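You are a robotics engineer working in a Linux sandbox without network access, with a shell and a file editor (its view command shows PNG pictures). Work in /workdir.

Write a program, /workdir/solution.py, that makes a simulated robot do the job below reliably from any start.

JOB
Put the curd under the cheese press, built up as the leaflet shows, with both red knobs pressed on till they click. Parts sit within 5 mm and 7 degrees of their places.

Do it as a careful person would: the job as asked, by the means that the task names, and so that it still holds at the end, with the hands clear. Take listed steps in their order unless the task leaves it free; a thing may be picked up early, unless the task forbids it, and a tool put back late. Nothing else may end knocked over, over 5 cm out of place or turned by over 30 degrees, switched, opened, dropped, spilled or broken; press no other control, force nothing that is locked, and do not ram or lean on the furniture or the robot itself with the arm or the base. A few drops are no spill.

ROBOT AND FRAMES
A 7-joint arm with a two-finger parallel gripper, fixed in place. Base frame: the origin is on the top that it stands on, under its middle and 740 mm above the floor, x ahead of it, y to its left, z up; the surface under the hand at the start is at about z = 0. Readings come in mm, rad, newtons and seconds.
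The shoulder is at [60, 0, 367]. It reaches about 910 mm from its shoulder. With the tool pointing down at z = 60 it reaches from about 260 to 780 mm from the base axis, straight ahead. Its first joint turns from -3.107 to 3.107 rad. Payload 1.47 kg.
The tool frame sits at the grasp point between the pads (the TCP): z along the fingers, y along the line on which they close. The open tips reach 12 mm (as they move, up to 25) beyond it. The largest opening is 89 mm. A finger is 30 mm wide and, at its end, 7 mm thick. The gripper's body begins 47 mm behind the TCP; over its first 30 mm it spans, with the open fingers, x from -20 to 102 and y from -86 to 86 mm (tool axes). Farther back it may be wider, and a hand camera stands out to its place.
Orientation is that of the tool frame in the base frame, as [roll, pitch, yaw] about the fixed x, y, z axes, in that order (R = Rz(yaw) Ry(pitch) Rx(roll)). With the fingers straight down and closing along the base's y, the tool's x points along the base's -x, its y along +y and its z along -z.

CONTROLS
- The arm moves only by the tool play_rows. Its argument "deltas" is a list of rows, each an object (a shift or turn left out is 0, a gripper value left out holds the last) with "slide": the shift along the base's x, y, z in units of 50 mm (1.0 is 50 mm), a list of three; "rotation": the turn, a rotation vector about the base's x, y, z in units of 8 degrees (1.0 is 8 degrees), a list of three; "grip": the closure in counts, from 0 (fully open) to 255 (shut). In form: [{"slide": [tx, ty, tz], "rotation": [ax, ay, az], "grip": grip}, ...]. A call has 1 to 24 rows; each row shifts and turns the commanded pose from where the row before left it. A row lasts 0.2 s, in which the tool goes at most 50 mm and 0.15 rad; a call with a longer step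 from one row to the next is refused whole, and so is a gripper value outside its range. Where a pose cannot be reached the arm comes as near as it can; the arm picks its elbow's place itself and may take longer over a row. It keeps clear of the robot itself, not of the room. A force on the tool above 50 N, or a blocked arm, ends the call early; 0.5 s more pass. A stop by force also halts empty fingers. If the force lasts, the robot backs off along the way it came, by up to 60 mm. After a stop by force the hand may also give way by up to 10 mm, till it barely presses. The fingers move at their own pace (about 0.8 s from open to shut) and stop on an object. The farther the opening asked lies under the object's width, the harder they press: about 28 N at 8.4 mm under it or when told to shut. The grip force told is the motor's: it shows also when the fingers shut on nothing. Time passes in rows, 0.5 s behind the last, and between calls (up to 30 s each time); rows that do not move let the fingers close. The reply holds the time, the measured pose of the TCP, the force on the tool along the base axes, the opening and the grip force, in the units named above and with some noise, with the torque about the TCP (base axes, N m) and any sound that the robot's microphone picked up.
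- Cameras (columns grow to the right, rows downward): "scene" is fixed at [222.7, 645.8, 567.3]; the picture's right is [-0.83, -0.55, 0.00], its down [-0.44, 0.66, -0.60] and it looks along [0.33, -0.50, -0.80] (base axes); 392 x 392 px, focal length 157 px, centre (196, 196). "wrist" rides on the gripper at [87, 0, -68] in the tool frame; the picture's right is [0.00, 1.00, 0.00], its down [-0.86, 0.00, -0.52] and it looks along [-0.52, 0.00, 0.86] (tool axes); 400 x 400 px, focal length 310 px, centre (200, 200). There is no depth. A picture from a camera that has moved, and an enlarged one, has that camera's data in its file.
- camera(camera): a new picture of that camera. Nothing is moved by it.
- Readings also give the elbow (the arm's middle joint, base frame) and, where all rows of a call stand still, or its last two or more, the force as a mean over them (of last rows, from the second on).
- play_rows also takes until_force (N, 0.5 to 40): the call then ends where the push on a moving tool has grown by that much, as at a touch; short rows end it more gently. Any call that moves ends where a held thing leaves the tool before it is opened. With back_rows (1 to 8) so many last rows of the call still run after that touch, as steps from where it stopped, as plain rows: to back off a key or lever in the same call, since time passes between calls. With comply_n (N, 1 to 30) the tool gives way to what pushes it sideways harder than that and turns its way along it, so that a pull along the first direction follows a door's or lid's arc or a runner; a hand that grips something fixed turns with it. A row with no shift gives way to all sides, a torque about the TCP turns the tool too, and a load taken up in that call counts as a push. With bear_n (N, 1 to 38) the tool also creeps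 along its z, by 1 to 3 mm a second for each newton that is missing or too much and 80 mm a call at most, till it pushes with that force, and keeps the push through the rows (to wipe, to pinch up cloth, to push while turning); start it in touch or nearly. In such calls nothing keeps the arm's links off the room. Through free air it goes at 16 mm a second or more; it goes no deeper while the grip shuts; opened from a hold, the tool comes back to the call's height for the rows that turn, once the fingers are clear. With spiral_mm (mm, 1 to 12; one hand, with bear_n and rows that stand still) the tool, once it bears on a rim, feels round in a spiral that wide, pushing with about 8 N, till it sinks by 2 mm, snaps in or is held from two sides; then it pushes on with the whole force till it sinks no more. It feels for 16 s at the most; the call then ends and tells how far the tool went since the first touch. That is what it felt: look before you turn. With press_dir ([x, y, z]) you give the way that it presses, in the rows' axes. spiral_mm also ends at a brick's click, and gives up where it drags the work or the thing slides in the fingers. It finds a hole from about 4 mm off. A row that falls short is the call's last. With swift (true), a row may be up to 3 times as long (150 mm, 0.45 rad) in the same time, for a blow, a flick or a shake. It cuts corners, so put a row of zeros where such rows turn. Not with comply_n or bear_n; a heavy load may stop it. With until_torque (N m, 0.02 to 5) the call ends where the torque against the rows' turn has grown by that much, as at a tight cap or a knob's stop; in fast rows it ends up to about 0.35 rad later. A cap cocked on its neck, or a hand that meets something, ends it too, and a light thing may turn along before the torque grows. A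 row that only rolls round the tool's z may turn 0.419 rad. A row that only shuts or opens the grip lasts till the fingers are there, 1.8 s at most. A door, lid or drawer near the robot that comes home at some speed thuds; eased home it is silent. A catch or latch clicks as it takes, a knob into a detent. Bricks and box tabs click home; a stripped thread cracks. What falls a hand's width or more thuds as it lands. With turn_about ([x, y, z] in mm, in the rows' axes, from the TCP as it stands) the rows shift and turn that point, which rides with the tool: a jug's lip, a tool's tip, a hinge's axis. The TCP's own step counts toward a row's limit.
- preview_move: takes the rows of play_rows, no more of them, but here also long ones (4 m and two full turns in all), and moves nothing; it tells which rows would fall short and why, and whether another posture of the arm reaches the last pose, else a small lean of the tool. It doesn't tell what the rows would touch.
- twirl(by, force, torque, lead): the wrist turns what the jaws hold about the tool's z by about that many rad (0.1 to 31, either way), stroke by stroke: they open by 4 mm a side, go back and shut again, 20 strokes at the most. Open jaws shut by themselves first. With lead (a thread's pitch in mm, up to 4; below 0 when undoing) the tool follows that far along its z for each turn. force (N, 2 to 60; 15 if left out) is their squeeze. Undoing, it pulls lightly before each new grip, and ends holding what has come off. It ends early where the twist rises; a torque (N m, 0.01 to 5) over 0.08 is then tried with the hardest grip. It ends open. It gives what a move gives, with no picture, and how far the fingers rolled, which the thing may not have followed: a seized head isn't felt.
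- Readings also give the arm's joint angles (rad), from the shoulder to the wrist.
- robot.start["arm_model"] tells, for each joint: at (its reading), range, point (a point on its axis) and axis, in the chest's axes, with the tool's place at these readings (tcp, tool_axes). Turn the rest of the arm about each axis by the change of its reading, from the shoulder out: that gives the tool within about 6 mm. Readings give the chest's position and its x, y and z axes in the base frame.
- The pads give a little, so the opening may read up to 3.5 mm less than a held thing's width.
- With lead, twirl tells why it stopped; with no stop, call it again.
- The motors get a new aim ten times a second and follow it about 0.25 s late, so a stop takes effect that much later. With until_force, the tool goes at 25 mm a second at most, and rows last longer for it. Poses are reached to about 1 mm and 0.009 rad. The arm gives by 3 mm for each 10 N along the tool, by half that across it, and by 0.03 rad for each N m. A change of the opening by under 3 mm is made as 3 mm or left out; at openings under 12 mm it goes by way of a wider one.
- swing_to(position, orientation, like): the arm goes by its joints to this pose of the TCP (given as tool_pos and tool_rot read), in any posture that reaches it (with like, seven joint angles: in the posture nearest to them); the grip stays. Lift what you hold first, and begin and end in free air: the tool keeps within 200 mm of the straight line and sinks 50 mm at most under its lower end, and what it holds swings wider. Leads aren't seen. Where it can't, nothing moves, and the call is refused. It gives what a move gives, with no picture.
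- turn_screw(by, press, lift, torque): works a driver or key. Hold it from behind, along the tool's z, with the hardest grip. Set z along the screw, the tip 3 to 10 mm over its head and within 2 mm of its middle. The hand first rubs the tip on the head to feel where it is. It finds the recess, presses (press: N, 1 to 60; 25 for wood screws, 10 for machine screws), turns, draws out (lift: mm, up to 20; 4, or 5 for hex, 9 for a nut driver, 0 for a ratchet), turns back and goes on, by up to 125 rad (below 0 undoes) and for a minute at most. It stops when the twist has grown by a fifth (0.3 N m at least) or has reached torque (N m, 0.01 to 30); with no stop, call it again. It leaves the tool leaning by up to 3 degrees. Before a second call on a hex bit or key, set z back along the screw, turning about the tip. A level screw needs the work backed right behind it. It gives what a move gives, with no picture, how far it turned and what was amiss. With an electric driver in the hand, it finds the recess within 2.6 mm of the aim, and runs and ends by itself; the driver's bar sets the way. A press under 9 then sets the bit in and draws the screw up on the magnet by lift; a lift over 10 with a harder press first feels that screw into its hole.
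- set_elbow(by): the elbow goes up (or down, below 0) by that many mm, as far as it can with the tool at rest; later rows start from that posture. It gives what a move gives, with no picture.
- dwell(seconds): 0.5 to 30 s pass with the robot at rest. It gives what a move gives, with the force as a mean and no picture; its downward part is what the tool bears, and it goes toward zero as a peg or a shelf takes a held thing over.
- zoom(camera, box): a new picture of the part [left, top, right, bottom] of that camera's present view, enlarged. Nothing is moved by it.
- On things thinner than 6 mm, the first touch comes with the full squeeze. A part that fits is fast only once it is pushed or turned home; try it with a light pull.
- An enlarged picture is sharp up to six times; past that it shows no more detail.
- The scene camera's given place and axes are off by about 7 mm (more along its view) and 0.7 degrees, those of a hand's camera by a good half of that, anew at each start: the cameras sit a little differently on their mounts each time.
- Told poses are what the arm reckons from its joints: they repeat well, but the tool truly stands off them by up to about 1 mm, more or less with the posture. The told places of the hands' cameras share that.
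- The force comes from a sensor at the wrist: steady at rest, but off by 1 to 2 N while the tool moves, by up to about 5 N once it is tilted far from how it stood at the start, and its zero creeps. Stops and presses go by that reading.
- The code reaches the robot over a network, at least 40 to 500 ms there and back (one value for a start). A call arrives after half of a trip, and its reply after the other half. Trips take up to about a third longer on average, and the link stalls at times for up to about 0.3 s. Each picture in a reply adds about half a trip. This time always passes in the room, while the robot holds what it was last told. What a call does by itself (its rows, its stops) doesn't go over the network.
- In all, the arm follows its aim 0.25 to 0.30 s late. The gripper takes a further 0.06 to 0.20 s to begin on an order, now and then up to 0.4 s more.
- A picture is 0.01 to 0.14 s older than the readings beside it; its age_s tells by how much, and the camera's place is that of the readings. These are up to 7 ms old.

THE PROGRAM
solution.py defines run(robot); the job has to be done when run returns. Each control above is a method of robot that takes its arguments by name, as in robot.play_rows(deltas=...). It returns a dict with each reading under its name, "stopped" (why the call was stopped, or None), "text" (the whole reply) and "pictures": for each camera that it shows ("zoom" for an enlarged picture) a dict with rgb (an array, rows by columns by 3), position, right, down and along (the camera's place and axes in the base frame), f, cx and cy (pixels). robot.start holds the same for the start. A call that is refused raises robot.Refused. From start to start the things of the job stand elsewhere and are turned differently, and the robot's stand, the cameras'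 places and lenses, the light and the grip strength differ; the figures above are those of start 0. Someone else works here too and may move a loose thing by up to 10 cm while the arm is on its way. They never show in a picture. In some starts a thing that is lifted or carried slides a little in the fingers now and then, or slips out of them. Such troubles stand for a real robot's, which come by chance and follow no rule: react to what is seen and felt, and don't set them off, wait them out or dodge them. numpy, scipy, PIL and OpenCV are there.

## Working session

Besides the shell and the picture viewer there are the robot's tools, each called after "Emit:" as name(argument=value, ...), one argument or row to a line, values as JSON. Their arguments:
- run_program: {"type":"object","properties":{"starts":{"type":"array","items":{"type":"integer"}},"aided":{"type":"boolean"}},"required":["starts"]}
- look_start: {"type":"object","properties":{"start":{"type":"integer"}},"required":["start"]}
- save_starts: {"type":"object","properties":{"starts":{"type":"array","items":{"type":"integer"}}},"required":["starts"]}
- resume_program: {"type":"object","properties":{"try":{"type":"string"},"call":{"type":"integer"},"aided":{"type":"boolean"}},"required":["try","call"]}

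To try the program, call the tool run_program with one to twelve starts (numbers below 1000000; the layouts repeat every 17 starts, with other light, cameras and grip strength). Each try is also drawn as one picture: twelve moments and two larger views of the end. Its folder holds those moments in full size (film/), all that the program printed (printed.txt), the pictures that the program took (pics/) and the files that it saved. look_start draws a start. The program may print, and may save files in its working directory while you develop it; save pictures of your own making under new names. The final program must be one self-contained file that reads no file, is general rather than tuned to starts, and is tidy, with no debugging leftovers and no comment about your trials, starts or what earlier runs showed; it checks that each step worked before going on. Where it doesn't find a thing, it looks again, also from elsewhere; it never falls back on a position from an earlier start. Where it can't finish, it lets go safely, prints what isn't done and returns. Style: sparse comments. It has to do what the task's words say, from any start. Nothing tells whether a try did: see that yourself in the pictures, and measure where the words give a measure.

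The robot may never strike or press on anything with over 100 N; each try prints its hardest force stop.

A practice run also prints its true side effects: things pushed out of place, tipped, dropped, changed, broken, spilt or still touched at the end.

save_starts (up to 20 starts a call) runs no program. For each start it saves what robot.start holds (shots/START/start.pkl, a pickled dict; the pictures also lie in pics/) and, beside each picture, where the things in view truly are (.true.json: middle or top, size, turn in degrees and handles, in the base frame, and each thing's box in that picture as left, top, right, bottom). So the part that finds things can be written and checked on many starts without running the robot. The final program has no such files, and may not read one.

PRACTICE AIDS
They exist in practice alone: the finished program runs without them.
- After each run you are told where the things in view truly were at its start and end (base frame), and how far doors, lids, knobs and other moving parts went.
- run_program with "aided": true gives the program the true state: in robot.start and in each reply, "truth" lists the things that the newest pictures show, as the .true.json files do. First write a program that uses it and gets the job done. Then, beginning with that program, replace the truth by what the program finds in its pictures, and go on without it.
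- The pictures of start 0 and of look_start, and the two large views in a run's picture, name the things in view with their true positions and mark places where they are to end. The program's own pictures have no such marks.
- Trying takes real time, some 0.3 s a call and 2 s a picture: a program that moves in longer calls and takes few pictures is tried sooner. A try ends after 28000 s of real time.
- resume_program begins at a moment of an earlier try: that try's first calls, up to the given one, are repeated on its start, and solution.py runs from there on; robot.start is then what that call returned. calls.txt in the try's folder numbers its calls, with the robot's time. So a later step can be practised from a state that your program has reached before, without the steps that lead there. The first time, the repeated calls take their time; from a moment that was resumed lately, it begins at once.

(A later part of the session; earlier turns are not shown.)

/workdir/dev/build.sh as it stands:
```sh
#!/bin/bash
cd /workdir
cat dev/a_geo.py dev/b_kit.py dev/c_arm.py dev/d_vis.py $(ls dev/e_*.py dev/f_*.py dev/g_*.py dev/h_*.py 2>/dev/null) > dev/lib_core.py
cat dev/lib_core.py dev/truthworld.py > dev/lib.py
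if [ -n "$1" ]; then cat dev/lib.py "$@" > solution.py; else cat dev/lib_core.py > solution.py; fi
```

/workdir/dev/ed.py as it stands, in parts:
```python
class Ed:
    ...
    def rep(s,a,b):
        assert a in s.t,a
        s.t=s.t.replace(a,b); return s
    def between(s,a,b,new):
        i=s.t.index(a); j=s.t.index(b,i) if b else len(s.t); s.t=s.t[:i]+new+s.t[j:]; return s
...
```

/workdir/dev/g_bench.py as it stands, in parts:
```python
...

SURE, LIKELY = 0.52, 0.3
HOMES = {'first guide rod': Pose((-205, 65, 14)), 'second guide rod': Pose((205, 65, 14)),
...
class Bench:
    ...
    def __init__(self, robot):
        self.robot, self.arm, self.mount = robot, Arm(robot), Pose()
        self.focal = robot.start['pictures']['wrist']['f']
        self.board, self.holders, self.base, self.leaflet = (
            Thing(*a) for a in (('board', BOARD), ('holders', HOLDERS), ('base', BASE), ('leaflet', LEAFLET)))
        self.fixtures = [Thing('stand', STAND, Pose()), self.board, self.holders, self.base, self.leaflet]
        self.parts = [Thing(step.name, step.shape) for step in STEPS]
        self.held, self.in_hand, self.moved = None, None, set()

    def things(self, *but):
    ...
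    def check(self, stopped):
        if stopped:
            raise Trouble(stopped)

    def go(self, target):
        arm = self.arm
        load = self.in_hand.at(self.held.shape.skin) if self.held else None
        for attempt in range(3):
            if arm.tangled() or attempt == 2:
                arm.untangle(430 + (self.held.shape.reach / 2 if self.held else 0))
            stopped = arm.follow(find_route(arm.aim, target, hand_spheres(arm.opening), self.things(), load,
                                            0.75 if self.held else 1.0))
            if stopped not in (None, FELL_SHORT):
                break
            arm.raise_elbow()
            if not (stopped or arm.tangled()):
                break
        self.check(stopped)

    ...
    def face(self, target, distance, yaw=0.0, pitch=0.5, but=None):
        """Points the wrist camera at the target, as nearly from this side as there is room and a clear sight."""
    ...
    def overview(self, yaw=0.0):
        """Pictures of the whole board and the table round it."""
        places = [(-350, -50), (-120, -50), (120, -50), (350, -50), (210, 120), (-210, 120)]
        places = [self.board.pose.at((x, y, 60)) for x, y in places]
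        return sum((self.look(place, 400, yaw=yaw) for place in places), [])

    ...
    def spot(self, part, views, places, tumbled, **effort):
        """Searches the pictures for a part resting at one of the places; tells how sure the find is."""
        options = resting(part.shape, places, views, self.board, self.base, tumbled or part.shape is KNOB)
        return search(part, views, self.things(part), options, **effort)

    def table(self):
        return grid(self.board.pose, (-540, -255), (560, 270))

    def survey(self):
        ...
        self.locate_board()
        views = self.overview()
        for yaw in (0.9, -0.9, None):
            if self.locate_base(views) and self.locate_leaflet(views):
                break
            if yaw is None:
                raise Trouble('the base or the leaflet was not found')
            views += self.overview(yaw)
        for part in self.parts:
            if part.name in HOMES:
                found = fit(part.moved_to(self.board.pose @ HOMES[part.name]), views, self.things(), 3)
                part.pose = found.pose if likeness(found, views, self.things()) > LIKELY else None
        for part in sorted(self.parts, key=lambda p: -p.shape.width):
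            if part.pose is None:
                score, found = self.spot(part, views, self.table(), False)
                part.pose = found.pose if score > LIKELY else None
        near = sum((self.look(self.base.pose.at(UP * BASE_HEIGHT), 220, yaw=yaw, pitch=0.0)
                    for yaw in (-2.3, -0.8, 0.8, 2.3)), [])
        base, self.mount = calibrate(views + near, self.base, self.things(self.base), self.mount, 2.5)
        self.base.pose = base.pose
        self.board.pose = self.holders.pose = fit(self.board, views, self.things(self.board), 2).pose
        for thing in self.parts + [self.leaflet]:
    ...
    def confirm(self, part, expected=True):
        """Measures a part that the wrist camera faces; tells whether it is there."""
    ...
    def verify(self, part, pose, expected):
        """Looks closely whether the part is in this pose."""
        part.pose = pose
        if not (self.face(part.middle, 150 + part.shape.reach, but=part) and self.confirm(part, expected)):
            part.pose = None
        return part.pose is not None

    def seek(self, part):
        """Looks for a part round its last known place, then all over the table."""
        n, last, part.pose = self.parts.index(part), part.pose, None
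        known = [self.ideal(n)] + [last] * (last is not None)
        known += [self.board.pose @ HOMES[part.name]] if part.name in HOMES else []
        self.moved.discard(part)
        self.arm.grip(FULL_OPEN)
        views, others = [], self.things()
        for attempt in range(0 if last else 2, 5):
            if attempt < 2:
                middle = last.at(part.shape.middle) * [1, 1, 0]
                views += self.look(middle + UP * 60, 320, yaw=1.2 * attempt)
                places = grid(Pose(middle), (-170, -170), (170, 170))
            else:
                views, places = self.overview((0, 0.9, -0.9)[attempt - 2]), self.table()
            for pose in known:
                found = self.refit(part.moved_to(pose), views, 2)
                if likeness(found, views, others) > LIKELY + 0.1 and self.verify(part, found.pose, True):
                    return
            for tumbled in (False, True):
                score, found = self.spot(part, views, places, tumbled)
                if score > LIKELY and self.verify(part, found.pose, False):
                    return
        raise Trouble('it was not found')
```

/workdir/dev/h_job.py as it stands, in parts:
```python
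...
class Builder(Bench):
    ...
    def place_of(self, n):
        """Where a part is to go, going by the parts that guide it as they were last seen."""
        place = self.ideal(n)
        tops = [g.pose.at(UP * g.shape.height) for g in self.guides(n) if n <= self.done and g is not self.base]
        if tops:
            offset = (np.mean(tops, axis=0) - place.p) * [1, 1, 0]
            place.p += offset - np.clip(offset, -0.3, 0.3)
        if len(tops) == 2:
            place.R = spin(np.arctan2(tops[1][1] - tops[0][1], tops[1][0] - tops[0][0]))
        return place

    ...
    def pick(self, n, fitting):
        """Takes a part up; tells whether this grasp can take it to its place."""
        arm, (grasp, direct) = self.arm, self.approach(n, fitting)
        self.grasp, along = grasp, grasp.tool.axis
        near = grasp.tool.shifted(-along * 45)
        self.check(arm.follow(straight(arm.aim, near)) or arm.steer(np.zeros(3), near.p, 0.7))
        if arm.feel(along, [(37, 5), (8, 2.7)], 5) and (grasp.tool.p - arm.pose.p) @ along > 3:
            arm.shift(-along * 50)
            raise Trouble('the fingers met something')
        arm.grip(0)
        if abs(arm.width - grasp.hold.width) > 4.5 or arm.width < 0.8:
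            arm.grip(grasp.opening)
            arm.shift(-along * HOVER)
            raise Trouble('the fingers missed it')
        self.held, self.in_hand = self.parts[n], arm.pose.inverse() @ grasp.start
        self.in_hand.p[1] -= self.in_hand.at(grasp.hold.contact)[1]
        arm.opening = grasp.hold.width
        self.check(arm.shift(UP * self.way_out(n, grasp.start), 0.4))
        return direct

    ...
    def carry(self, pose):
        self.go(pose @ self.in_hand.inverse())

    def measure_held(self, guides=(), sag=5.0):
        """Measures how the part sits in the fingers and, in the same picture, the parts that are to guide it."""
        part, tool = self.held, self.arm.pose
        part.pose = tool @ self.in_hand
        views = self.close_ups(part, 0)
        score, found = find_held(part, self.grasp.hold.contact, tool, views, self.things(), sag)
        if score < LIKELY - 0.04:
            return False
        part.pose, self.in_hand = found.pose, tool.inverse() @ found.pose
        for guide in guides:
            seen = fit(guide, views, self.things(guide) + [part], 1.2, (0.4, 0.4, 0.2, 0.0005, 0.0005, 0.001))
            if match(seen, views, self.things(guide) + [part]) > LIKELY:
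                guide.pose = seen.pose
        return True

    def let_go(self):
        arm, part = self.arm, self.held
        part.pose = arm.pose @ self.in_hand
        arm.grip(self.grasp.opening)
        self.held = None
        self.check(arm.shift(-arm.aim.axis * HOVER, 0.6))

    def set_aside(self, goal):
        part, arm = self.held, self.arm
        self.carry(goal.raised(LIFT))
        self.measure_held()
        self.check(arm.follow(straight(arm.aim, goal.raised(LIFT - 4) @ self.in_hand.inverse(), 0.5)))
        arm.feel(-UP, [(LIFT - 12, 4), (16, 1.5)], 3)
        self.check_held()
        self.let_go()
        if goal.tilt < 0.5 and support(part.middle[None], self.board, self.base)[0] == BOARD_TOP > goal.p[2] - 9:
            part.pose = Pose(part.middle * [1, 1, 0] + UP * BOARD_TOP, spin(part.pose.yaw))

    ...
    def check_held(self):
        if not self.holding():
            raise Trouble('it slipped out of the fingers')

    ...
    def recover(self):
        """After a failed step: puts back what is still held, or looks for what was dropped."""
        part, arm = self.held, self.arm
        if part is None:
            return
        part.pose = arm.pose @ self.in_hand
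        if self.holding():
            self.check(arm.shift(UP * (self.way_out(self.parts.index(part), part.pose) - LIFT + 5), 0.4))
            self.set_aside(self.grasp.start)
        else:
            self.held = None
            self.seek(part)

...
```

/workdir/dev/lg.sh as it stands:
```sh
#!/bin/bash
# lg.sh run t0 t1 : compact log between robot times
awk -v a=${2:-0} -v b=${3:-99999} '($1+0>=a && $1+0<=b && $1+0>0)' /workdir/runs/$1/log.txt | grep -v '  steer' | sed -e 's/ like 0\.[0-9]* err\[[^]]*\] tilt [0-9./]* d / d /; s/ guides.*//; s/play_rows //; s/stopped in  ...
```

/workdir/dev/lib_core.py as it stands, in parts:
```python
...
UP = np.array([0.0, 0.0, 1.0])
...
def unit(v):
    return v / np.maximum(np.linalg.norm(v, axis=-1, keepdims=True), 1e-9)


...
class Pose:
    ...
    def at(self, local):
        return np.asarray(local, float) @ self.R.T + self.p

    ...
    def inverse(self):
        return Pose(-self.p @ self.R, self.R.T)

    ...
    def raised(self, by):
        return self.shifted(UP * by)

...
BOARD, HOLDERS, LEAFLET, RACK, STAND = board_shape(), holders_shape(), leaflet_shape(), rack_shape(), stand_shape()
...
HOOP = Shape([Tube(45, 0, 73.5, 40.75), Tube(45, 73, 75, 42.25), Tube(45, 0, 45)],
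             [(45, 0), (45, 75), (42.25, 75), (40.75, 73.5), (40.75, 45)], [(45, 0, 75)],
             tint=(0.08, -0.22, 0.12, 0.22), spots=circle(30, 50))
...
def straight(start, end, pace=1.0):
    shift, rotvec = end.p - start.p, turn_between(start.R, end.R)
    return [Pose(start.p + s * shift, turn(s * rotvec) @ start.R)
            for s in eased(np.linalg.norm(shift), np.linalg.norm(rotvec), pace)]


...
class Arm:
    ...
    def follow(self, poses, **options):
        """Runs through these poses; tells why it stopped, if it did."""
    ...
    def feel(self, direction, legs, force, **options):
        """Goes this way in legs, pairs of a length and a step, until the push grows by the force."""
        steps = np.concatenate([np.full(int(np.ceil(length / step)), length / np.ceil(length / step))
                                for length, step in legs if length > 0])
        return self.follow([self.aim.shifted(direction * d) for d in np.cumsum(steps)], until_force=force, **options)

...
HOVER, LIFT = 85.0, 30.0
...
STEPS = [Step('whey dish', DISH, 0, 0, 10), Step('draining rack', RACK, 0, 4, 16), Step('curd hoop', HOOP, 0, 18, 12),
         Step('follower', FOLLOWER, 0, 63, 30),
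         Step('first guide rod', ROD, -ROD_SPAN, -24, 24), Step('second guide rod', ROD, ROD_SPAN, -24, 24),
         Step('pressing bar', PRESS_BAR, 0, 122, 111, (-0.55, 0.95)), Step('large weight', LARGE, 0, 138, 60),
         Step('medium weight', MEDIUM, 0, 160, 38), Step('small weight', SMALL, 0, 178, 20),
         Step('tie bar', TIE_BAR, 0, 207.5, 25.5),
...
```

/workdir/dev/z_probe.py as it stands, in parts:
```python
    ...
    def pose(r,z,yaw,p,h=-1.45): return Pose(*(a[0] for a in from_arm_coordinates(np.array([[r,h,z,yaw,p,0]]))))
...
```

```bash
cd /workdir/dev; cat > /tmp/e1.py <<'E'
from ed import Ed
with Ed('g_bench.py') as e:
    e.rep("SURE, LIKELY = 0.52, 0.3","SURE, LIKELY, FAINT = 0.52, 0.3, 0.14")
    e.rep("        self.held, self.in_hand, self.moved = None, None, set()\n",
          "        self.held, self.in_hand, self.droop, self.moved = None, None, 0.0, set()\n        self.sides = itertools.cycle((0, 0.9, -0.9, 0.45, 1.8, -0.45, -1.8))\n")
    e.rep("""        load = self.in_hand.at(self.held.shape.skin) if self.held else None
""","""        load = self.in_hand.at(self.held.shape.skin) if self.held else None
        if self.held and self.droop:
            load = np.vstack([load, load - self.droop * arm.pose.R[2]])
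""")
    e.rep("""        for part in self.parts:
            if part.pose and part.pose.tilt > 0.1 and self.face(part.middle, 150 + part.shape.reach, pitch=0.3, but=part):
                self.confirm(part)
""","""        for part in self.parts:
            if part.pose is None:
                self.hunt(part, views, self.table())
            elif part.pose.tilt > 0.1 and self.face(part.middle, 150 + part.shape.reach, pitch=0.3, but=part):
                self.confirm(part)
""")
    e.rep("""    def seek(self, part):
""","""    def hunt(self, part, views, places):
        \"\"\"Looks closely at the best finds in these pictures; tells whether one of them is the part.\"\"\"
        for tumbled in (False, True, True):
            score, found = self.spot(part, views, places, tumbled, alike=6)
            if score > FAINT and self.verify(part, found.pose, False):
                return True
            if found and tumbled:
                places = places[np.hypot(*(places - found.middle)[:, :2].T) > 25]
        return False

    def seek(self, part):
""")
    e.rep("self.overview((0, 0.9, -0.9)[attempt - 2]), self.table()","self.overview(next(self.sides)), self.table()")
    e.rep("""            for tumbled in (False, True):
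                score, found = self.spot(part, views, places, tumbled)
                if score > LIKELY and self.verify(part, found.pose, False):
                    return
""","""            if self.hunt(part, views, places):
                return
""")
with Ed('h_job.py') as e:
    e.rep("""            place.p += offset - np.clip(offset, -0.3, 0.3)
""","""            slack = 1.0 if STEPS[n].shape in (RACK, HOOP) else 0.4
            place.p += unit(offset) * max(0.0, np.linalg.norm(offset) - slack)
""")
    e.rep("""        self.held, self.in_hand = self.parts[n], arm.pose.inverse() @ grasp.start
""","""        self.held, self.in_hand, self.droop = self.parts[n], arm.pose.inverse() @ grasp.start, 0.0
""")
    e.rep("""        if score < LIKELY - 0.04:
            return False
""","""        if score < LIKELY - 0.04:
            self.droop = min(45.0, part.shape.reach)
            return False
""")
    e.between("    def set_aside(self, goal):","        self.check_held()\n        self.let_go()","""    def set_aside(self, goal):
        part, arm, height = self.held, self.arm, LIFT + self.droop
        self.carry(goal.raised(height))
        self.measure_held()
        self.check(arm.follow(straight(arm.aim, goal.raised(height - 4) @ self.in_hand.inverse(), 0.5)))
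        arm.feel(-UP, [(height - 12, 4), (16, 1.5)], 3)
""")
    e.rep("part.pose) - LIFT + 5), 0.4))","part.pose) - LIFT + 5 + self.droop), 0.4))")
E
cat ed.py; PYTHONPATH=. python /tmp/e1.py; sed -n '/def set_aside/,/def holding/p' h_job.py
```

```text
class Ed:
    def __init__(s,f): s.f=f; s.t=open(f).read()
    def rep(s,a,b):
        assert a in s.t,a
        s.t=s.t.replace(a,b); return s
    def between(s,a,b,new):
        i=s.t.index(a); j=s.t.index(b,i) if b else len(s.t); s.t=s.t[:i]+new+s.t[j:]; return s
    def __enter__(s): return s
    def __exit__(s,e,*a):
        if e is None: open(s.f,'w').write(s.t)
    def set_aside(self, goal):
        part, arm, height = self.held, self.arm, LIFT + self.droop
        self.carry(goal.raised(height))
        self.measure_held()
        self.check(arm.follow(straight(arm.aim, goal.raised(height - 4) @ self.in_hand.inverse(), 0.5)))
        arm.feel(-UP, [(height - 12, 4), (16, 1.5)], 3)
        self.check_held()
        self.let_go()
        if goal.tilt < 0.5 and support(part.middle[None], self.board, self.base)[0] == BOARD_TOP > goal.p[2] - 9:
            part.pose = Pose(part.middle * [1, 1, 0] + UP * BOARD_TOP, spin(part.pose.yaw))

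    def holding(self):
```

```bash
cd /workdir/dev; sed -i 's/arm.feel(-UP, \[(height - 12, 4), (16, 1.5)\], 3)/arm.feel(-UP, [(height - 12, 4), (16, 1.5)], 6 if self.droop else 3)/' h_job.py; ./build.sh dev/z_dev.py; cd ..; python -c "import solution"
```

```text
(no output)
```

Emit:
run_program(
  starts=[34,35,38,39,43,44,46,50],
  aided=true,
)

```text
start 34: the program ran to its end; ended at 679 s after 390 calls; force stops 0; side effects: none; picture: runs/020_start34/film.png
truly, at the start (base frame, mm): cheese press base middle [379.0, 384.0, 42.0], turned 90.0 degrees; guide rod middle [312.0, 180.0, 143.0], turned 90.0 degrees; guide rod middle [315.0, 590.0, 143.0], turned 90.0 degrees; whey dish middle [270.0, 74.0, 23.0], turned 80.0 degrees; draining rack middle [574.0, 68.0, 27.0], turned -1.0 degrees; curd hoop middle [409.0, 93.0, 52.0], turned 3.0 degrees; press follower middle [523.0, 292.0, 44.0], turned -105.0 degrees; pressing bar middle [421.0, 719.0, 62.0], turned 180.0 degrees; large iron weight middle [492.0, 628.0, 25.0], turned 90.0 degrees; medium iron weight middle [492.0, 543.0, 23.0], turned 90.0 degrees; small iron weight middle [301.0, 645.0, 22.0], turned 142.0 degrees; top tie bar middle [570.0, 533.0, 31.0], turned 90.0 degrees; rod end knob middle [329.0, 539.0, 24.0], turned 178.0 degrees; rod end knob middle [515.0, 427.0, 24.0], turned 159.0 degrees; cheese press leaflet middle [132.0, 395.0, 133.0], turned 89.0 degrees; dairy board middle [439.0, 384.0, 17.0], turned 90.0 degrees
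truly, at the end (base frame, mm): cheese press base middle [379.0, 384.0, 42.0], turned 90.0 degrees; guide rod middle [379.0, 479.0, 164.0], turned 79.0 degrees; whey dish middle [377.0, 384.0, 69.0], turned 99.0 degrees; draining rack middle [378.0, 385.0, 76.0], turned 90.0 degrees; curd hoop middle [378.0, 385.0, 114.0], turned 26.0 degrees; press follower middle [378.0, 385.0, 151.0], turned -87.0 degrees; pressing bar middle [378.0, 385.0, 219.0], turned -90.0 degrees; large iron weight middle [378.0, 385.0, 208.0], turned -85.0 degrees; medium iron weight middle [378.0, 385.0, 228.0], turned 160.0 degrees; small iron weight middle [378.0, 385.0, 245.0], turned 123.0 degrees; top tie bar middle [379.0, 384.0, 274.0], turned -91.0 degrees; rod end knob middle [379.0, 479.0, 291.0], turned -158.0 degrees; cheese press leaflet middle [132.0, 395.0, 133.0], turned 89.0 degrees; dairy board middle [439.0, 384.0, 17.0], turned 90.0 degrees
done 13 [(0, 'it does not sit in its place'), (2, 'the fingers missed it')]
off 2 1 2 2 1 1 1 1 1 1 0 1 1 clicks 2

start 35: the program ran to its end; ended at 1529 s after 691 calls; force stops 0; side effects: none; picture: runs/020_start35/film.png
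truly, at the start (base frame, mm): cheese press base middle [407.0, 355.0, 42.0], turned 90.0 degrees; guide rod middle [342.0, 150.0, 143.0], turned 90.0 degrees; guide rod middle [342.0, 560.0, 143.0], turned 90.0 degrees; whey dish middle [341.0, 16.0, 24.0], turned -151.0 degrees; draining rack middle [531.0, -9.0, 27.0], turned 84.0 degrees; curd hoop middle [487.0, 160.0, 52.0], turned 90.0 degrees; press follower middle [621.0, 209.0, 44.0], turned 3.0 degrees; pressing bar middle [447.0, 690.0, 62.0], turned -180.0 degrees; large iron weight middle [519.0, 600.0, 25.0], turned 90.0 degrees; medium iron weight middle [519.0, 515.0, 23.0], turned 90.0 degrees; small iron weight middle [624.0, 289.0, 22.0], turned 64.0 degrees; top tie bar middle [597.0, 505.0, 31.0], turned 90.0 degrees; rod end knob middle [313.0, 627.0, 24.0], turned 67.0 degrees; rod end knob middle [369.0, 636.0, 24.0], turned -165.0 degrees; cheese press leaflet middle [147.0, 354.0, 133.0], turned 88.0 degrees; dairy board middle [467.0, 355.0, 17.0], turned 90.0 degrees
truly, at the end (base frame, mm): cheese press base middle [407.0, 355.0, 42.0], turned 90.0 degrees; guide rod middle [406.0, 450.0, 164.0], turned 79.0 degrees; whey dish middle [409.0, 354.0, 69.0], turned -93.0 degrees; draining rack middle [408.0, 356.0, 76.0], turned 90.0 degrees; curd hoop middle [408.0, 355.0, 114.0], turned 116.0 degrees; press follower middle [408.0, 356.0, 151.0], turned 28.0 degrees; pressing bar middle [408.0, 356.0, 219.0], turned -90.0 degrees; large iron weight middle [407.0, 357.0, 208.0], turned 98.0 degrees; medium iron weight middle [408.0, 357.0, 228.0], turned 162.0 degrees; top tie bar middle [407.0, 355.0, 274.0], turned -90.0 degrees; rod end knob middle [313.0, 627.0, 24.0], turned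 67.0 degrees; rod end knob middle [430.0, 642.0, 27.0], turned -28.0 degrees; dairy board middle [467.0, 355.0, 17.0], turned 90.0 degrees; cheese press leaflet middle [147.0, 354.0, 133.0], turned 88.0 degrees
FAILED at 11 Trouble('it was not found') [(11, 'stopped in row 17: the held thing left t'), (11, 'it was not found'), (11, 'it was not found'), (11, 'it was not found'), (11, 'it was not found'), (11, 'it was not found'), (11, 'it was not found'), (11, 'it was not found')]
off 2 1 1 2 1 1 1 2 2 1 0 clicks 0

start 38: the program ran to its end; ended at 753 s after 350 calls; force stops 0; side effects: none; picture: runs/020_start38/film.png
truly, at the start (base frame, mm): cheese press base middle [382.0, 345.0, 42.0], turned 90.0 degrees; guide rod middle [316.0, 140.0, 143.0], turned 90.0 degrees; guide rod middle [318.0, 550.0, 143.0], turned 90.0 degrees; whey dish middle [330.0, 20.0, 24.0], turned -51.0 degrees; draining rack middle [562.0, 8.0, 27.0], turned 126.0 degrees; curd hoop middle [534.0, 162.0, 52.0], turned -54.0 degrees; press follower middle [537.0, 284.0, 44.0], turned 90.0 degrees; pressing bar middle [424.0, 680.0, 62.0], turned 180.0 degrees; large iron weight middle [496.0, 589.0, 25.0], turned 90.0 degrees; medium iron weight middle [495.0, 504.0, 23.0], turned 90.0 degrees; small iron weight middle [618.0, 279.0, 15.0], turned -63.0 degrees; top tie bar middle [573.0, 494.0, 31.0], turned 90.0 degrees; rod end knob middle [511.0, 383.0, 24.0], turned -68.0 degrees; rod end knob middle [271.0, 636.0, 10.0], turned 79.0 degrees
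truly, at the end (base frame, mm): cheese press base middle [382.0, 345.0, 42.0], turned 90.0 degrees; whey dish middle [382.0, 344.0, 69.0], turned 9.0 degrees; draining rack middle [381.0, 345.0, 76.0], turned -90.0 degrees; curd hoop middle [383.0, 345.0, 114.0], turned -25.0 degrees; press follower middle [383.0, 346.0, 151.0], turned 106.0 degrees; pressing bar middle [383.0, 345.0, 219.0], turned -90.0 degrees; large iron weight middle [383.0, 345.0, 208.0], turned 68.0 degrees; medium iron weight middle [382.0, 346.0, 228.0], turned 148.0 degrees; small iron weight middle [382.0, 345.0, 245.0], turned 18.0 degrees; top tie bar middle [383.0, 345.0, 274.0], turned -90.0 degrees; rod end knob middle [381.0, 250.0, 291.0], turned -130.0 degrees; rod end knob middle [383.0, 440.0, 291.0], turned 135.0 degrees; cheese press leaflet middle [150.0, 363.0, 133.0], turned 86.0 degrees; dairy board middle [442.0, 344.0, 17.0], turned 90.0 degrees
done 13 None
off 1 1 1 2 1 1 1 1 1 0 1 1 1 clicks 2

start 39: the program ran to its end; ended at 640 s after 371 calls; force stops 0; side effects: none; picture: runs/020_start39/film.png
truly, at the start (base frame, mm): cheese press base middle [402.0, 379.0, 42.0], turned 90.0 degrees; guide rod middle [336.0, 174.0, 143.0], turned 90.0 degrees; guide rod middle [338.0, 584.0, 143.0], turned 90.0 degrees; whey dish middle [420.0, 59.0, 24.0], turned 170.0 degrees; draining rack middle [603.0, 42.0, 27.0], turned 107.0 degrees; curd hoop middle [481.0, 183.0, 52.0], turned 90.0 degrees; press follower middle [600.0, 285.0, 44.0], turned -106.0 degrees; pressing bar middle [444.0, 713.0, 62.0], turned 180.0 degrees; large iron weight middle [515.0, 623.0, 25.0], turned 90.0 degrees; medium iron weight middle [515.0, 538.0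, 23.0], turned 90.0 degrees; small iron weight middle [537.0, 475.0, 22.0], turned -84.0 degrees; top tie bar middle [593.0, 528.0, 31.0], turned 90.0 degrees; rod end knob middle [399.0, 529.0, 24.0], turned 77.0 degrees; rod end knob middle [525.0, 398.0, 24.0], turned 159.0 degrees; cheese press leaflet middle [131.0, 431.0, 133.0], turned 104.0 degrees
truly, at the end (base frame, mm): cheese press base middle [402.0, 379.0, 42.0], turned 90.0 degrees; guide rod middle [403.0, 474.0, 164.0], turned 79.0 degrees; whey dish middle [403.0, 380.0, 69.0], turned -135.0 degrees; draining rack middle [402.0, 379.0, 76.0], turned -91.0 degrees; curd hoop middle [403.0, 379.0, 114.0], turned 114.0 degrees; press follower middle [403.0, 380.0, 151.0], turned -87.0 degrees; pressing bar middle [402.0, 380.0, 219.0], turned -90.0 degrees; large iron weight middle [403.0, 380.0, 208.0], turned -5.0 degrees; medium iron weight middle [402.0, 380.0, 228.0], turned 28.0 degrees; small iron weight middle [403.0, 380.0, 245.0], turned -51.0 degrees; top tie bar middle [402.0, 379.0, 274.0], turned -90.0 degrees; rod end knob middle [403.0, 474.0, 291.0], turned 73.0 degrees; rod end knob middle [401.0, 284.0, 291.0], turned 99.0 degrees; dairy board middle [462.0, 378.0, 17.0], turned 90.0 degrees; cheese press leaflet middle [131.0, 431.0, 133.0], turned 104.0 degrees
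done 13 None
off 1 0 1 2 1 1 1 1 1 1 0 1 1 clicks 2

start 43: the program ran to its end; ended at 116 s after 60 calls; force stops 0; side effects: press dish is still touched; picture: runs/020_start43/film.png
truly, at the start (base frame, mm): cheese press base middle [349.0, 292.0, 42.0], turned 89.0 degrees; guide rod middle [281.0, 88.0, 143.0], turned 89.0 degrees; guide rod middle [287.0, 498.0, 143.0], turned 89.0 degrees; whey dish middle [270.0, -84.0, 24.0], turned -79.0 degrees; draining rack middle [470.0, -68.0, 27.0], turned 68.0 degrees; curd hoop middle [483.0, 80.0, 52.0], turned 2.0 degrees; press follower middle [540.0, 200.0, 44.0], turned 1.0 degrees; pressing bar middle [393.0, 626.0, 62.0], turned 179.0 degrees; large iron weight middle [464.0, 535.0, 25.0], turned 89.0 degrees; medium iron weight middle [463.0, 450.0, 23.0], turned 89.0 degrees; small iron weight middle [493.0, 337.0, 22.0], turned 87.0 degrees; top tie bar middle [541.0, 439.0, 31.0], turned 89.0 degrees; rod end knob middle [344.0, 469.0, 24.0], turned -89.0 degrees; rod end knob middle [392.0, 680.0, 24.0], turned 55.0 degrees; dairy board middle [409.0, 291.0, 17.0], turned 89.0 degrees
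truly, at the end (base frame, mm): cheese press base middle [349.0, 292.0, 42.0], turned 89.0 degrees; guide rod middle [281.0, 88.0, 143.0], turned 89.0 degrees; guide rod middle [287.0, 498.0, 143.0], turned 89.0 degrees; whey dish middle [370.0, 311.0, 454.0], turned -25.0 degrees; draining rack middle [470.0, -68.0, 27.0], turned 68.0 degrees; curd hoop middle [483.0, 80.0, 52.0], turned 2.0 degrees; press follower middle [540.0, 200.0, 44.0], turned 1.0 degrees; pressing bar middle [393.0, 626.0, 62.0], turned 179.0 degrees; large iron weight middle [464.0, 535.0, 25.0], turned 89.0 degrees; medium iron weight middle [463.0, 450.0, 23.0], turned 89.0 degrees; small iron weight middle [493.0, 337.0, 22.0], turned 87.0 degrees; top tie bar middle [541.0, 439.0, 31.0], turned 89.0 degrees; rod end knob middle [344.0, 469.0, 24.0], turned -89.0 degrees; rod end knob middle [392.0, 680.0, 24.0], turned 55.0 degrees
FAILED at 0 Refused('it found no way there; nothing moved') None
off clicks 0

start 44: the program ran to its end; ended at 776 s after 445 calls; force stops 0; side effects: none; picture: runs/020_start44/film.png
truly, at the start (base frame, mm): cheese press base middle [350.0, -369.0, 42.0], turned 88.0 degrees; guide rod middle [278.0, -572.0, 143.0], turned 88.0 degrees; guide rod middle [292.0, -162.0, 143.0], turned 88.0 degrees; whey dish middle [327.0, -745.0, 24.0], turned 44.0 degrees; draining rack middle [552.0, -600.0, 27.0], turned -1.0 degrees; curd hoop middle [382.0, -579.0, 52.0], turned 80.0 degrees; press follower middle [534.0, -403.0, 44.0], turned -42.0 degrees; pressing bar middle [401.0, -35.0, 62.0], turned 178.0 degrees; large iron weight middle [470.0, -128.0, 25.0], turned 88.0 degrees; medium iron weight middle [479.0,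 -265.0, 23.0], turned -157.0 degrees; small iron weight middle [557.0, -63.0, 22.0], turned 8.0 degrees; top tie bar middle [545.0, -225.0, 31.0], turned 88.0 degrees; rod end knob middle [410.0, -107.0, 24.0], turned -153.0 degrees; cheese press leaflet middle [64.0, -369.0, 133.0], turned 92.0 degrees; dairy board middle [410.0, -371.0, 17.0], turned 88.0 degrees
truly, at the end (base frame, mm): cheese press base middle [350.0, -369.0, 42.0], turned 88.0 degrees; guide rod middle [348.0, -464.0, 164.0], turned 99.0 degrees; guide rod middle [353.0, -274.0, 164.0], turned 80.0 degrees; whey dish middle [349.0, -370.0, 69.0], turned -71.0 degrees; draining rack middle [351.0, -371.0, 76.0], turned -92.0 degrees; curd hoop middle [351.0, -369.0, 114.0], turned 29.0 degrees; press follower middle [351.0, -370.0, 151.0], turned -54.0 degrees; pressing bar middle [351.0, -370.0, 219.0], turned 88.0 degrees; large iron weight middle [351.0, -370.0, 208.0], turned 54.0 degrees; medium iron weight middle [351.0, -370.0, 228.0], turned 154.0 degrees; small iron weight middle [351.0, -370.0, 245.0], turned -37.0 degrees; top tie bar middle [350.0, -369.0, 274.0], turned 88.0 degrees; rod end knob middle [353.0, -274.0, 291.0], turned -43.0 degrees; rod end knob middle [348.0, -464.0, 291.0], turned 166.0 degrees; dairy board middle [410.0, -371.0, 17.0], turned 88.0 degrees; cheese press leaflet middle [64.0, -369.0, 133.0], turned 92.0 degrees
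done 13 [(0, 'it does not sit in its place'), (0, 'it is not seen in the fingers'), (0, 'it does not sit in its place')]
off 1 2 1 2 1 1 1 1 1 1 0 1 1 clicks 2

start 46: the program ran to its end; ended at 727 s after 395 calls; force stops 0; side effects: none; picture: runs/020_start46/film.png
truly, at the start (base frame, mm): cheese press base middle [300.0, 372.0, 42.0], turned 91.0 degrees; guide rod middle [240.0, 165.0, 143.0], turned 91.0 degrees; guide rod middle [230.0, 575.0, 143.0], turned 91.0 degrees; whey dish middle [296.0, -8.0, 24.0], turned -146.0 degrees; draining rack middle [490.0, 44.0, 27.0], turned -168.0 degrees; curd hoop middle [506.0, 209.0, 52.0], turned 19.0 degrees; press follower middle [497.0, 346.0, 44.0], turned -129.0 degrees; pressing bar middle [331.0, 708.0, 62.0], turned -179.0 degrees; large iron weight middle [397.0, 634.0, 25.0], turned 66.0 degrees; medium iron weight middle [408.0, 535.0, 23.0], turned 91.0 degrees; small iron weight middle [270.0, 594.0, 22.0], turned 0.0 degrees; top tie bar middle [486.0, 527.0, 31.0], turned 91.0 degrees; rod end knob middle [487.0, 690.0, 24.0], turned 60.0 degrees; rod end knob middle [283.0, 778.0, 10.0], turned 159.0 degrees
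truly, at the end (base frame, mm): cheese press base middle [300.0, 372.0, 42.0], turned 91.0 degrees; guide rod middle [297.0, 467.0, 164.0], turned 81.0 degrees; whey dish middle [301.0, 374.0, 69.0], turned -84.0 degrees; draining rack middle [301.0, 374.0, 76.0], turned -89.0 degrees; curd hoop middle [301.0, 374.0, 114.0], turned 49.0 degrees; press follower middle [301.0, 374.0, 151.0], turned -110.0 degrees; pressing bar middle [301.0, 373.0, 219.0], turned 91.0 degrees; large iron weight middle [301.0, 373.0, 208.0], turned 76.0 degrees; medium iron weight middle [301.0, 372.0, 228.0], turned 152.0 degrees; top tie bar middle [299.0, 371.0, 274.0], turned 91.0 degrees; rod end knob middle [297.0, 467.0, 291.0], turned 170.0 degrees; dairy board middle [360.0, 374.0, 17.0], turned 91.0 degrees; cheese press leaflet middle [33.0, 438.0, 133.0], turned 97.0 degrees
done 13 None
off 2 2 2 2 1 1 1 1 1 1 2 1 1 clicks 2

start 50: the program ran to its end; ended at 788 s after 367 calls; force stops 0; side effects: none; picture: runs/020_start50/film.png
truly, at the start (base frame, mm): cheese press base middle [440.0, 14.0, 42.0], turned 47.0 degrees; guide rod middle [252.0, -90.0, 143.0], turned 47.0 degrees; guide rod middle [534.0, 208.0, 143.0], turned 47.0 degrees; whey dish middle [186.0, -144.0, 24.0], turned 55.0 degrees; draining rack middle [265.0, -284.0, 27.0], turned -144.0 degrees; curd hoop middle [354.0, -163.0, 52.0], turned -42.0 degrees; press follower middle [475.0, -207.0, 44.0], turned -24.0 degrees; pressing bar middle [700.0, 230.0, 62.0], turned 137.0 degrees; large iron weight middle [698.0, 126.0, 25.0], turned 162.0 degrees; medium iron weight middle [540.0, -134.0, 23.0], turned 176.0 degrees; small iron weight middle [616.0, 167.0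, 22.0], turned 101.0 degrees; top tie bar middle [681.0, -7.0, 31.0], turned 47.0 degrees; rod end knob middle [303.0, -76.0, 24.0], turned -20.0 degrees; rod end knob middle [590.0, 221.0, 24.0], turned 27.0 degrees; dairy board middle [484.0, -27.0, 17.0], turned 47.0 degrees
truly, at the end (base frame, mm): cheese press base middle [440.0, 14.0, 42.0], turned 47.0 degrees; guide rod middle [375.0, -55.0, 164.0], turned 62.0 degrees; guide rod middle [506.0, 83.0, 164.0], turned 33.0 degrees; whey dish middle [440.0, 15.0, 69.0], turned 105.0 degrees; draining rack middle [441.0, 15.0, 76.0], turned 47.0 degrees; curd hoop middle [441.0, 13.0, 114.0], turned -42.0 degrees; press follower middle [442.0, 14.0, 151.0], turned 5.0 degrees; pressing bar middle [441.0, 15.0, 219.0], turned 46.0 degrees; large iron weight middle [441.0, 15.0, 208.0], turned 138.0 degrees; medium iron weight middle [441.0, 15.0, 228.0], turned -165.0 degrees; small iron weight middle [441.0, 15.0, 245.0], turned 87.0 degrees; top tie bar middle [440.0, 14.0, 274.0], turned 46.0 degrees; rod end knob middle [506.0, 83.0, 291.0], turned 83.0 degrees; rod end knob middle [375.0, -55.0, 291.0], turned -65.0 degrees; dairy board middle [484.0, -27.0, 17.0], turned 47.0 degrees; cheese press leaflet middle [327.0, 284.0, 133.0], turned 26.0 degrees
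done 13 [(2, 'the fingers met something'), (12, 'stopped in row 8: the arm was blocked; t')]
off 1 1 2 2 1 1 1 1 1 1 0 1 1 clicks 2
```

```bash
cd /workdir/dev; cat ../runs/020_start43/log.txt | cut -c1-220 | head -40; tail -12 ../runs/020_start43/calls.txt | cut -c1-200
```

```text
  75.5 survey mount [-0.2 -0.6  3.4] [] [('first knob', [177.0, 7.0, 27.0], 0), ('second knob', [389.0, -38.0, 27.0], 0)]
  75.5 PICK whey dish #28
  87.1   confirm True pic0 like 0.64 err[ 0.1 -0.2 -0.5] tilt 0.0/0
  90.6   steer 1 [-0.2  0.2 -0.3] rot [-0.2  0.1  0.1]
  96.2   picked #38 direct=True cost 7 pitch -15 aside 3 width 4.4 force [-0.7  0.1 -1.6]
 106.2   UNTANGLE [-1.9 -0.4  2.7  2.1  0.1  0.8 -0.6] [401.  278.8 129.3]
 110.5   UNTANGLE [-1.8  0.6  2.7  2.3 -0.6  0.9 -0. ] [400.6 278.8 463.1]
 111.4   UNTANGLE [-1.8  0.6  2.7  2.3 -0.6  1.  -0. ] [400.5 278.8 468. ]
 112.3   UNTANGLE [-1.8  0.6  2.7  2.3 -0.6  1.  -0. ] [401.  279.1 473.1]
 113.2   UNTANGLE [-1.8  0.6  2.7  2.3 -0.6  1.  -0. ] [400.3 279.4 477.7]
 114.1   UNTANGLE [-1.9  0.6  2.7  2.2 -0.5  1.  -0. ] [400.5 279.3 482.9]
 115.0   UNTANGLE [-1.8  0.6  2.7  2.2 -0.5  1.  -0. ] [400.8 279.  488.2]
 115.9   UNTANGLE [-1.8  0.6  2.7  2.2 -0.5  1.  -0. ] [400.9 279.  493.3]
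 115.9 Traceback (most recent call last):
  File "solution.py", line 1778, in run
    try: b.build(); print('done',b.done,CUR.get('tr'))
         ~~~~~~~^^
  File "solution.py", line 1665, in build
    self.recover()
    ~~~~~~~~~~~~^^
  File "solution.py", line 1649, in recover
    self.set_aside(self.grasp.start)
    ~~~~~~~~~~~~~~^^^^^^^^^^^^^^^^^^
  File "solution.py", line 1740, in g
    r=f(self,*a,**k)
  File "solution.py", line 1498, in set_aside
    self.carry(goal.raised(height))
    ~~~~~~~~~~^^^^^^^^^^^^^^^^^^^^^
  File "solution.py", line 1471, in carry
    self.go(pose @ self.in_hand.inverse())
    ~~~~~~~^^^^^^^^^^^^^^^^^^^^^^^^^^^^^^^
  File "solution.py", line 1183, in go
    arm.untangle(430 + (self.held.shape.reach / 2 if self.held else 0))
    ~~~~~~~~~~~~^^^^^^^^^^^^^^^^^^^^^^^^^^^^^^^^^^^^^^^^^^^^^^^^^^^^^^^
  File "solution.py", line 1740, in g
    r=f(self,*a,**k)
  File "solution.py", line 545, in untangle
    self.note(self.robot.swing_to(position=place.tolist(), orientation=[np.pi, 0, float(heading)],
              ~~~~~~~~~~~~~~~~~~~^^^^^^^^^^^^^^^^^^^^^^^^^^^^^^^^^^^^^^^^^^^^^^^^^^^^^^^^^^^^^^^^^
                                  like=[float(heading), 0, 0, 1.7, 0, 1.45, 0]))
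41 105.3 s set_elbow
42 106.2 s set_elbow
43 109.6 s play_rows
44 110.5 s play_rows
45 111.4 s play_rows
46 112.3 s play_rows
47 113.2 s play_rows
48 114.1 s play_rows
49 115.0 s play_rows
50 115.9 s play_rows
51 116.1 s camera
52 116.2 s camera
```

```bash
cd /workdir/dev; grep -n -A28 "PICK first knob" ../runs/020_start35/log.txt | tail -32| cut -c1-200; echo; ./lg.sh 020_start34 60 200 200 | head -32
```

```text
112: 547.2 PICK first knob #250
113- 553.0   confirm True pic53 like 0.82 err[-0.6 -0.2 -0.5] tilt 0.0/0
114- 558.4   confirm True pic54 like 0.82 err[-0.4 -0.4 -0.5] tilt 0.0/0
115- 565.0   steer 3 [-0.  -0.4 -0.4] rot [-0.2 -0.1 -0.2]
116- 571.9   picked #262 direct=True cost 10 pitch 7 aside 0 width 25.6 force [-0.5  0.1  0.1]
117- 571.9    # 263 play_rows stopped in row 17: the held thing left the tool {'heard': 'thud'} F [-0.4, 0.4, 0.4] w 0.0
118- 576.0   TROUBLE #263 stopped in row 17: the held thing left the tool; the commanded pose is now the measured one ['insert', 'carry', 'go', 'check']
119- 576.0   SEEK first knob
120- 586.7   confirm False pic55 like 0.19 err[ 1.4 -3.1  0.4] tilt 31.9/90
121- 608.2   confirm False pic56 like 0.19 err[ 2.2  2.9 -2.7] tilt 125.1/90
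122- 612.6   confirm False pic57 like 0.17 err[ 2.2  2.9 -2.7] tilt 125.1/90
123- 650.2   confirm False pic58 like 0.18 err[ 0.9  1.1 -0.1] tilt 32.1/90
124- 653.7   confirm False pic59 like 0.18 err[ 0.9  1.1 -0.1] tilt 32.1/90
125- 695.9   confirm False pic60 like 0.17 err[ 0.7  1.  -5.5] tilt 0.0/90
126- 700.1   confirm False pic61 like 0.19 err[ 0.7  1.  -5.5] tilt 0.0/90
127- 739.2   confirm False pic62 like 0.15 err[ 0.6  0.9 -5.4] tilt 0.0/90
128- 742.7   confirm False pic63 like 0.17 err[ 0.6  0.9 -5.4] tilt 0.0/90
129- 742.7   TROUBLE #339 it was not found ['recover', 'g', 'g', 'seek']
130- 742.7   SEEK first knob
131- 782.1   confirm False pic64 like 0.18 err[ 0.6  0.8 -5.5] tilt 0.0/90
132- 785.6   confirm False pic65 like 0.17 err[ 0.6  0.8 -5.5] tilt 0.0/90
133- 828.0   confirm False pic66 like 0.16 err[ 0.3  1.8 -0. ] tilt 27.0/90
134- 831.4   confirm False pic67 like 0.14 err[ 0.3  1.8 -0. ] tilt 27.0/90
135- 868.5   confirm False pic68 like 0.19 err[ 0.7  0.8 -5.4] tilt 0.0/90
136- 872.1   confirm False pic69 like 0.18 err[ 0.7  0.8 -5.4] tilt 0.0/90
137- 872.1   TROUBLE #396 it was not found ['fit_part', 'g', 'g', 'seek']
138- 872.1   SEEK first knob
139- 912.4   confirm False pic70 like 0.19 err[ 0.4  0.7 -5.9] tilt 180.0/90
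140- 915.8   confirm False pic71 like 0.19 err[ 0.4  0.7 -5.9] tilt 180.0/90

 84.7 confirm True pic0 like 0.66 err[-0.6 0.2 -1.2] tilt 14.2/14
 84.7 survey mount [-1.4 0.3 6. ] [] [('whey dish', [-311.0, 106.0, 24.0], 14), ('first knob', [155.0, 51.0, 27.0], 0), ('second knob', [44.0, -136.0, 27.0], 0)]
 84.7 PICK whey dish #28
 88.6 confirm True pic1 like 0.67 err[-0.9 -0.2 -0.8] tilt 13.7/14
 96.0 picked #35 direct=True cost 11 pitch -30 aside 6 width 3.5 force [0.1 0. -1. ]
 108.4 held True pic2 like 0.50 err[-2.4 0.2 3.5] tilt 0.4/4 d [0. 0. 0.] [-0.3 -0.3 0.2]
 109.9 held True pic3 like 0.34 err[-1.9 -0.6 3.9] tilt 0.2/5 d [-0. -0. -0.] [-0.1 0.1 0.1]
 113.6 # 46 row 10: touch F [0.4, 0.2, 0.5] w 2.4
 116.4 inserted [0.2 -0. 2.9] [0.4 0.2 0.5]
 119.2 offset 4.4 pic4 like 0.61 err[1.5 0.9 2.1] tilt 0.5/0 off [1.3 -3.3 2.6]
 119.2 TROUBLE #49 it does not sit in its place ['<module>', 'run', 'build', 'fit_part']
 119.2 PICK whey dish #49
 124.2 confirm True pic5 like 0.70 err[0.6 1.3 1.9] tilt 0.5/0
 133.9 picked #57 direct=True cost 6 pitch 0 aside 0 width 4.3 force [-0.4 0.3 -1.5]
 134.8 held True pic6 like 0.60 err[1.2 -0.4 2.2] tilt 2.1/2 d [-0. -0.1 1.6] [0.1 1.7 0. ]
 136.3 held True pic7 like 0.62 err[1.9 0. 2.6] tilt 0.7/2 d [0. -0. 0.1] [0. 0.4 0. ]
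 140.0 # 66 row 12: touch F [-0.7, -0.2, 0.8] w 4.3
 143.1 inserted [-0.1 -0.2 1.1] [-0.7 -0.2 0.8]
 145.9 offset 1.8 pic8 like 0.68 err[-0.2 1. 0.6] tilt 0.8/0 off [0.3 1.4 1.1]
 145.9 PICK draining rack #69
 151.1 confirm True pic9 like 0.81 err[-0.3 0.5 -0.8] tilt 0.0/0
 158.8 picked #76 direct=True cost 8 pitch -7 aside 2 width 4.9 force [0. -0.1 -0.4]
 166.3 held True pic10 like 0.75 err[-0.1 0.4 -0.1] tilt 0.1/0 d [0. 0. -0.3] [0. -0. -0.2]
 167.7 held True pic11 like 0.72 err[-0.2 0.4 -0.2] tilt 0.1/0 d [-0.1 -0. -0.1] [0. -0. -0.1]
 168.7 # 84 row 14: touch F [-0.3, -0.3, -0.1] w 4.9
 172.5 inserted [0. 0.2 -0. ] [-0.3 -0.3 -0.1]
 175.7 offset 1.1 pic12 like 0.76 err[0.1 0.7 -0.7] tilt 0.3/0 off [0.1 1.1 -0.2]
 175.7 PICK curd hoop #87
 181.7 confirm True pic13 like 0.76 err[0.4 0.5 -0.3] tilt 0.0/0
 192.8 TROUBLE #96 the fingers missed it ['fit_part', 'g', 'g', 'pick']
 192.8 PICK curd hoop #96
 197.1 confirm False pic14 like 0.08 err[25.4 -80.5 -0.3] tilt 0.0/0
```

```bash
cd /workdir/dev; ./lg.sh 020_start44 60 260 200 | head -48; echo; grep -B6 -A14 "arm was blocked" ../runs/020_start50/log.txt | cut -c1-220 | head -40
```

```text
 77.0 confirm True pic0 like 0.61 err[-0.5 -0.4 -0.9] tilt 89.7/90
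 77.0 survey mount [2. -3.3 -1.4] [] [('first knob', [264.0, -51.0, 26.0], 0), ('second knob', [413.0, -107.0, 14.0], 90)]
 77.0 PICK whey dish #25
 89.6 confirm True pic1 like 0.72 err[-1.8 0.3 -0.1] tilt 0.0/0
 98.5 picked #34 direct=True cost 13 pitch 38 aside -9 width 2.1 force [0.2 0.3 -1.5]
 111.5 held True pic2 like 0.46 err[0.2 0.1 -17.2] tilt 0.5/0 d [-8.7 -0. 14.7] [0.1 0.4 0.1]
 113.0 held True pic3 like 0.44 err[0.7 0.5 -16.7] tilt 0.4/0 d [0.1 -0. -0.1] [-0.2 0.2 -0.1]
 120.3 inserted [0.8 0. -5.3] [0.2 0.2 -1. ]
 123.5 offset 5.2 pic4 like 0.54 err[-2. 0.2 -4.5] tilt 0.3/0 off [-0.4 0.4 -5.2]
 123.5 TROUBLE #49 it does not sit in its place ['<module>', 'run', 'build', 'fit_part']
 123.5 PICK whey dish #49
 128.9 confirm True pic5 like 0.63 err[0.2 -0.4 1. ] tilt 0.0/0
 139.0 picked #57 direct=True cost 6 pitch -7 aside 2 width 3.1 force [0.1 0. -1.4]
 139.9 held False pic6 like 0.15 err[-4.1 6.7 15.9] tilt 0.2/17 d [0. 0. 0.] [0. 0. 0.]
 139.9 TROUBLE #59 it is not seen in the fingers ['fit_part', 'g', 'insert', 'line_up']
 143.2 held False pic7 d [0. 0. 0.] [0. 0. 0.]
 144.5 # 64 row 22: touch F [0.3, -0.4, 0.6] w 2.7
 152.8 set aside at [-0.9 -2.6 61.7] 0
 152.8 PICK whey dish #66
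 157.5 confirm False pic8 like 0.20 err[-0.2 5.8 1.8] tilt 0.3/6
 157.5 SEEK whey dish
 164.0 confirm True pic9 like 0.50 err[-1.9 0.4 -3.9] tilt 0.0/6
 164.0 found whey dish [350.1 -375.6 70.1]
 170.3 confirm False pic10 like 0.25 err[-1.9 0.4 -3.9] tilt 0.0/6
 170.3 SEEK whey dish
 177.1 confirm True pic11 like 0.50 err[-1.6 -0.1 -3.9] tilt 0.0/6
 177.1 found whey dish [350.4 -376.1 70.1]
 183.2 confirm False pic12 like 0.25 err[-1.6 -0.1 -3.9] tilt 0.0/6
 183.2 SEEK whey dish
 189.9 confirm True pic13 like 0.51 err[-1.8 0.5 -4. ] tilt 0.0/6
 189.9 found whey dish [350.2 -375.5 70. ]
 196.1 confirm False pic14 like 0.25 err[-1.8 0.5 -4. ] tilt 0.0/6
 196.1 SEEK whey dish
 202.8 confirm True pic15 like 0.51 err[-1.9 0.5 -4. ] tilt 0.0/6
 202.8 found whey dish [350.1 -375.5 70. ]
 208.9 confirm True pic16 like 0.31 err[-4.3 2.7 -4. ] tilt 0.0/6
 218.3 picked #105 direct=True cost 7 pitch -22 aside 5 width 4.4 force [-0.1 -0.1 -1.4]
 219.2 held True pic17 like 0.48 err[1.8 -5. -13.9] tilt 4.2/5 d [7.7 -0. 8. ] [-0.7 4.1 0.3]
 221.2 held True pic18 like 0.47 err[1.8 -3.2 -13.9] tilt 0.4/1 d [0.2 0. 0.3] [-0.3 0.3 0.1]
 228.5 inserted [0.7 -0.4 -5.4] [-0.1 -0.3 -1.2]
 231.5 offset 7.5 pic19 like 0.35 err[-4.7 2.3 -4.4] tilt 1.0/0 off [4. 3.8 -5. ]
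 231.5 TROUBLE #117 it does not sit in its place ['<module>', 'run', 'build', 'fit_part']
 231.5 PICK whey dish #117
 237.2 confirm True pic20 like 0.65 err[-0.1 -0.2 0.6] tilt 0.0/0
 247.3 picked #125 direct=True cost 7 pitch 7 aside -2 width 4.8 force [0.1 -0.2 -1.7]
 248.2 held True pic21 like 0.55 err[2. 0.8 4.3] tilt 4.2/6 d [3.8 -0. 2.1] [-0.1 4.1 -0. ]
 250.2 held True pic22 like 0.53 err[2.4 0.7 4.5] tilt 0.2/7 d [0. -0.1 -0.1] [-0.2 -0.1 -0. ]
 252.4 # 132 row 13: touch F [-0.4, 0.5, 1.8] w 4.4

 615.1   steer 0 [ 0.2 -0.3  0.2] rot [0.1 0.1 0.5]
 628.1    # 296 play_rows  {'heard': 'snap'} F [-0.6, 0.0, 28.5] w 0.0
 635.2   pressed 1 #298
 635.2   offset 1.6 pic60 like 0.81 err[-0.3 -0.5  0.2] tilt 0.3/0 off [-0.7 -0.4  1.3]
 635.2 PICK second knob #299
 649.1   confirm True pic61 like 0.91 err[ 0.6 -0.3 -0.5] tilt 0.0/0
 664.3    # 307 play_rows stopped in row 8: the arm was blocked {'hardest press of base, t': '45 N', 'stops so far': 1} F [0.3, 0.0, -1.3] w 36.8
 666.9   TROUBLE #307 stopped in row 8: the arm was blocked; the commanded pose is now the measured one ['pick', 'approach', 'go', 'check']
 666.9 PICK second knob #307
 666.9    # 308 play_rows  {'hardest press of base, t': '45 N', 'stops so far': 1} F [0.0, -0.3, -0.9] w 36.8
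 673.6    # 309 play_rows  {'hardest press of base, t': '45 N', 'stops so far': 1} F [0.0, 0.0, -1.3] w 36.8
 679.5    # 310 play_rows  {'hardest press of base, t': '45 N', 'stops so far': 1} F [0.0, -0.1, -1.1] w 36.8
 682.5   confirm True pic62 like 0.91 err[ 0.6  0.1 -0.6] tilt 0.0/0
 682.5    # 312 play_rows  {'hardest press of base, t': '45 N', 'stops so far': 1} F [0.1, -0.2, -1.1] w 36.8
 685.2    # 313 play_rows  {'hardest press of base, t': '45 N', 'stops so far': 1} F [0.0, -0.6, -1.2] w 36.8
 691.5    # 314 play_rows  {'hardest press of base, t': '45 N', 'stops so far': 1} F [-0.1, -0.2, -0.9] w 36.8
 697.5    # 315 play_rows  {'hardest press of base, t': '45 N', 'stops so far': 1} F [-0.2, -0.3, -0.9] w 36.8
 704.5   confirm True pic63 like 0.82 err[ 0.5 -0.4 -0.9] tilt 0.0/0
 704.5    # 320 play_rows  {'hardest press of base, t': '45 N', 'stops so far': 1} F [0.4, 0.0, -0.6] w 36.8
 707.6    # 321 play_rows  {'hardest press of base, t': '45 N', 'stops so far': 1} F [0.5, -0.2, -1.1] w 36.8
 708.8   steer 1 [-0.3  0.3 -0.2] rot [-0.3  0.1  0. ]
 708.8    # 322 play_rows  {'hardest press of base, t': '45 N', 'stops so far': 1} F [0.1, -0.4, -1.1] w 36.8
```

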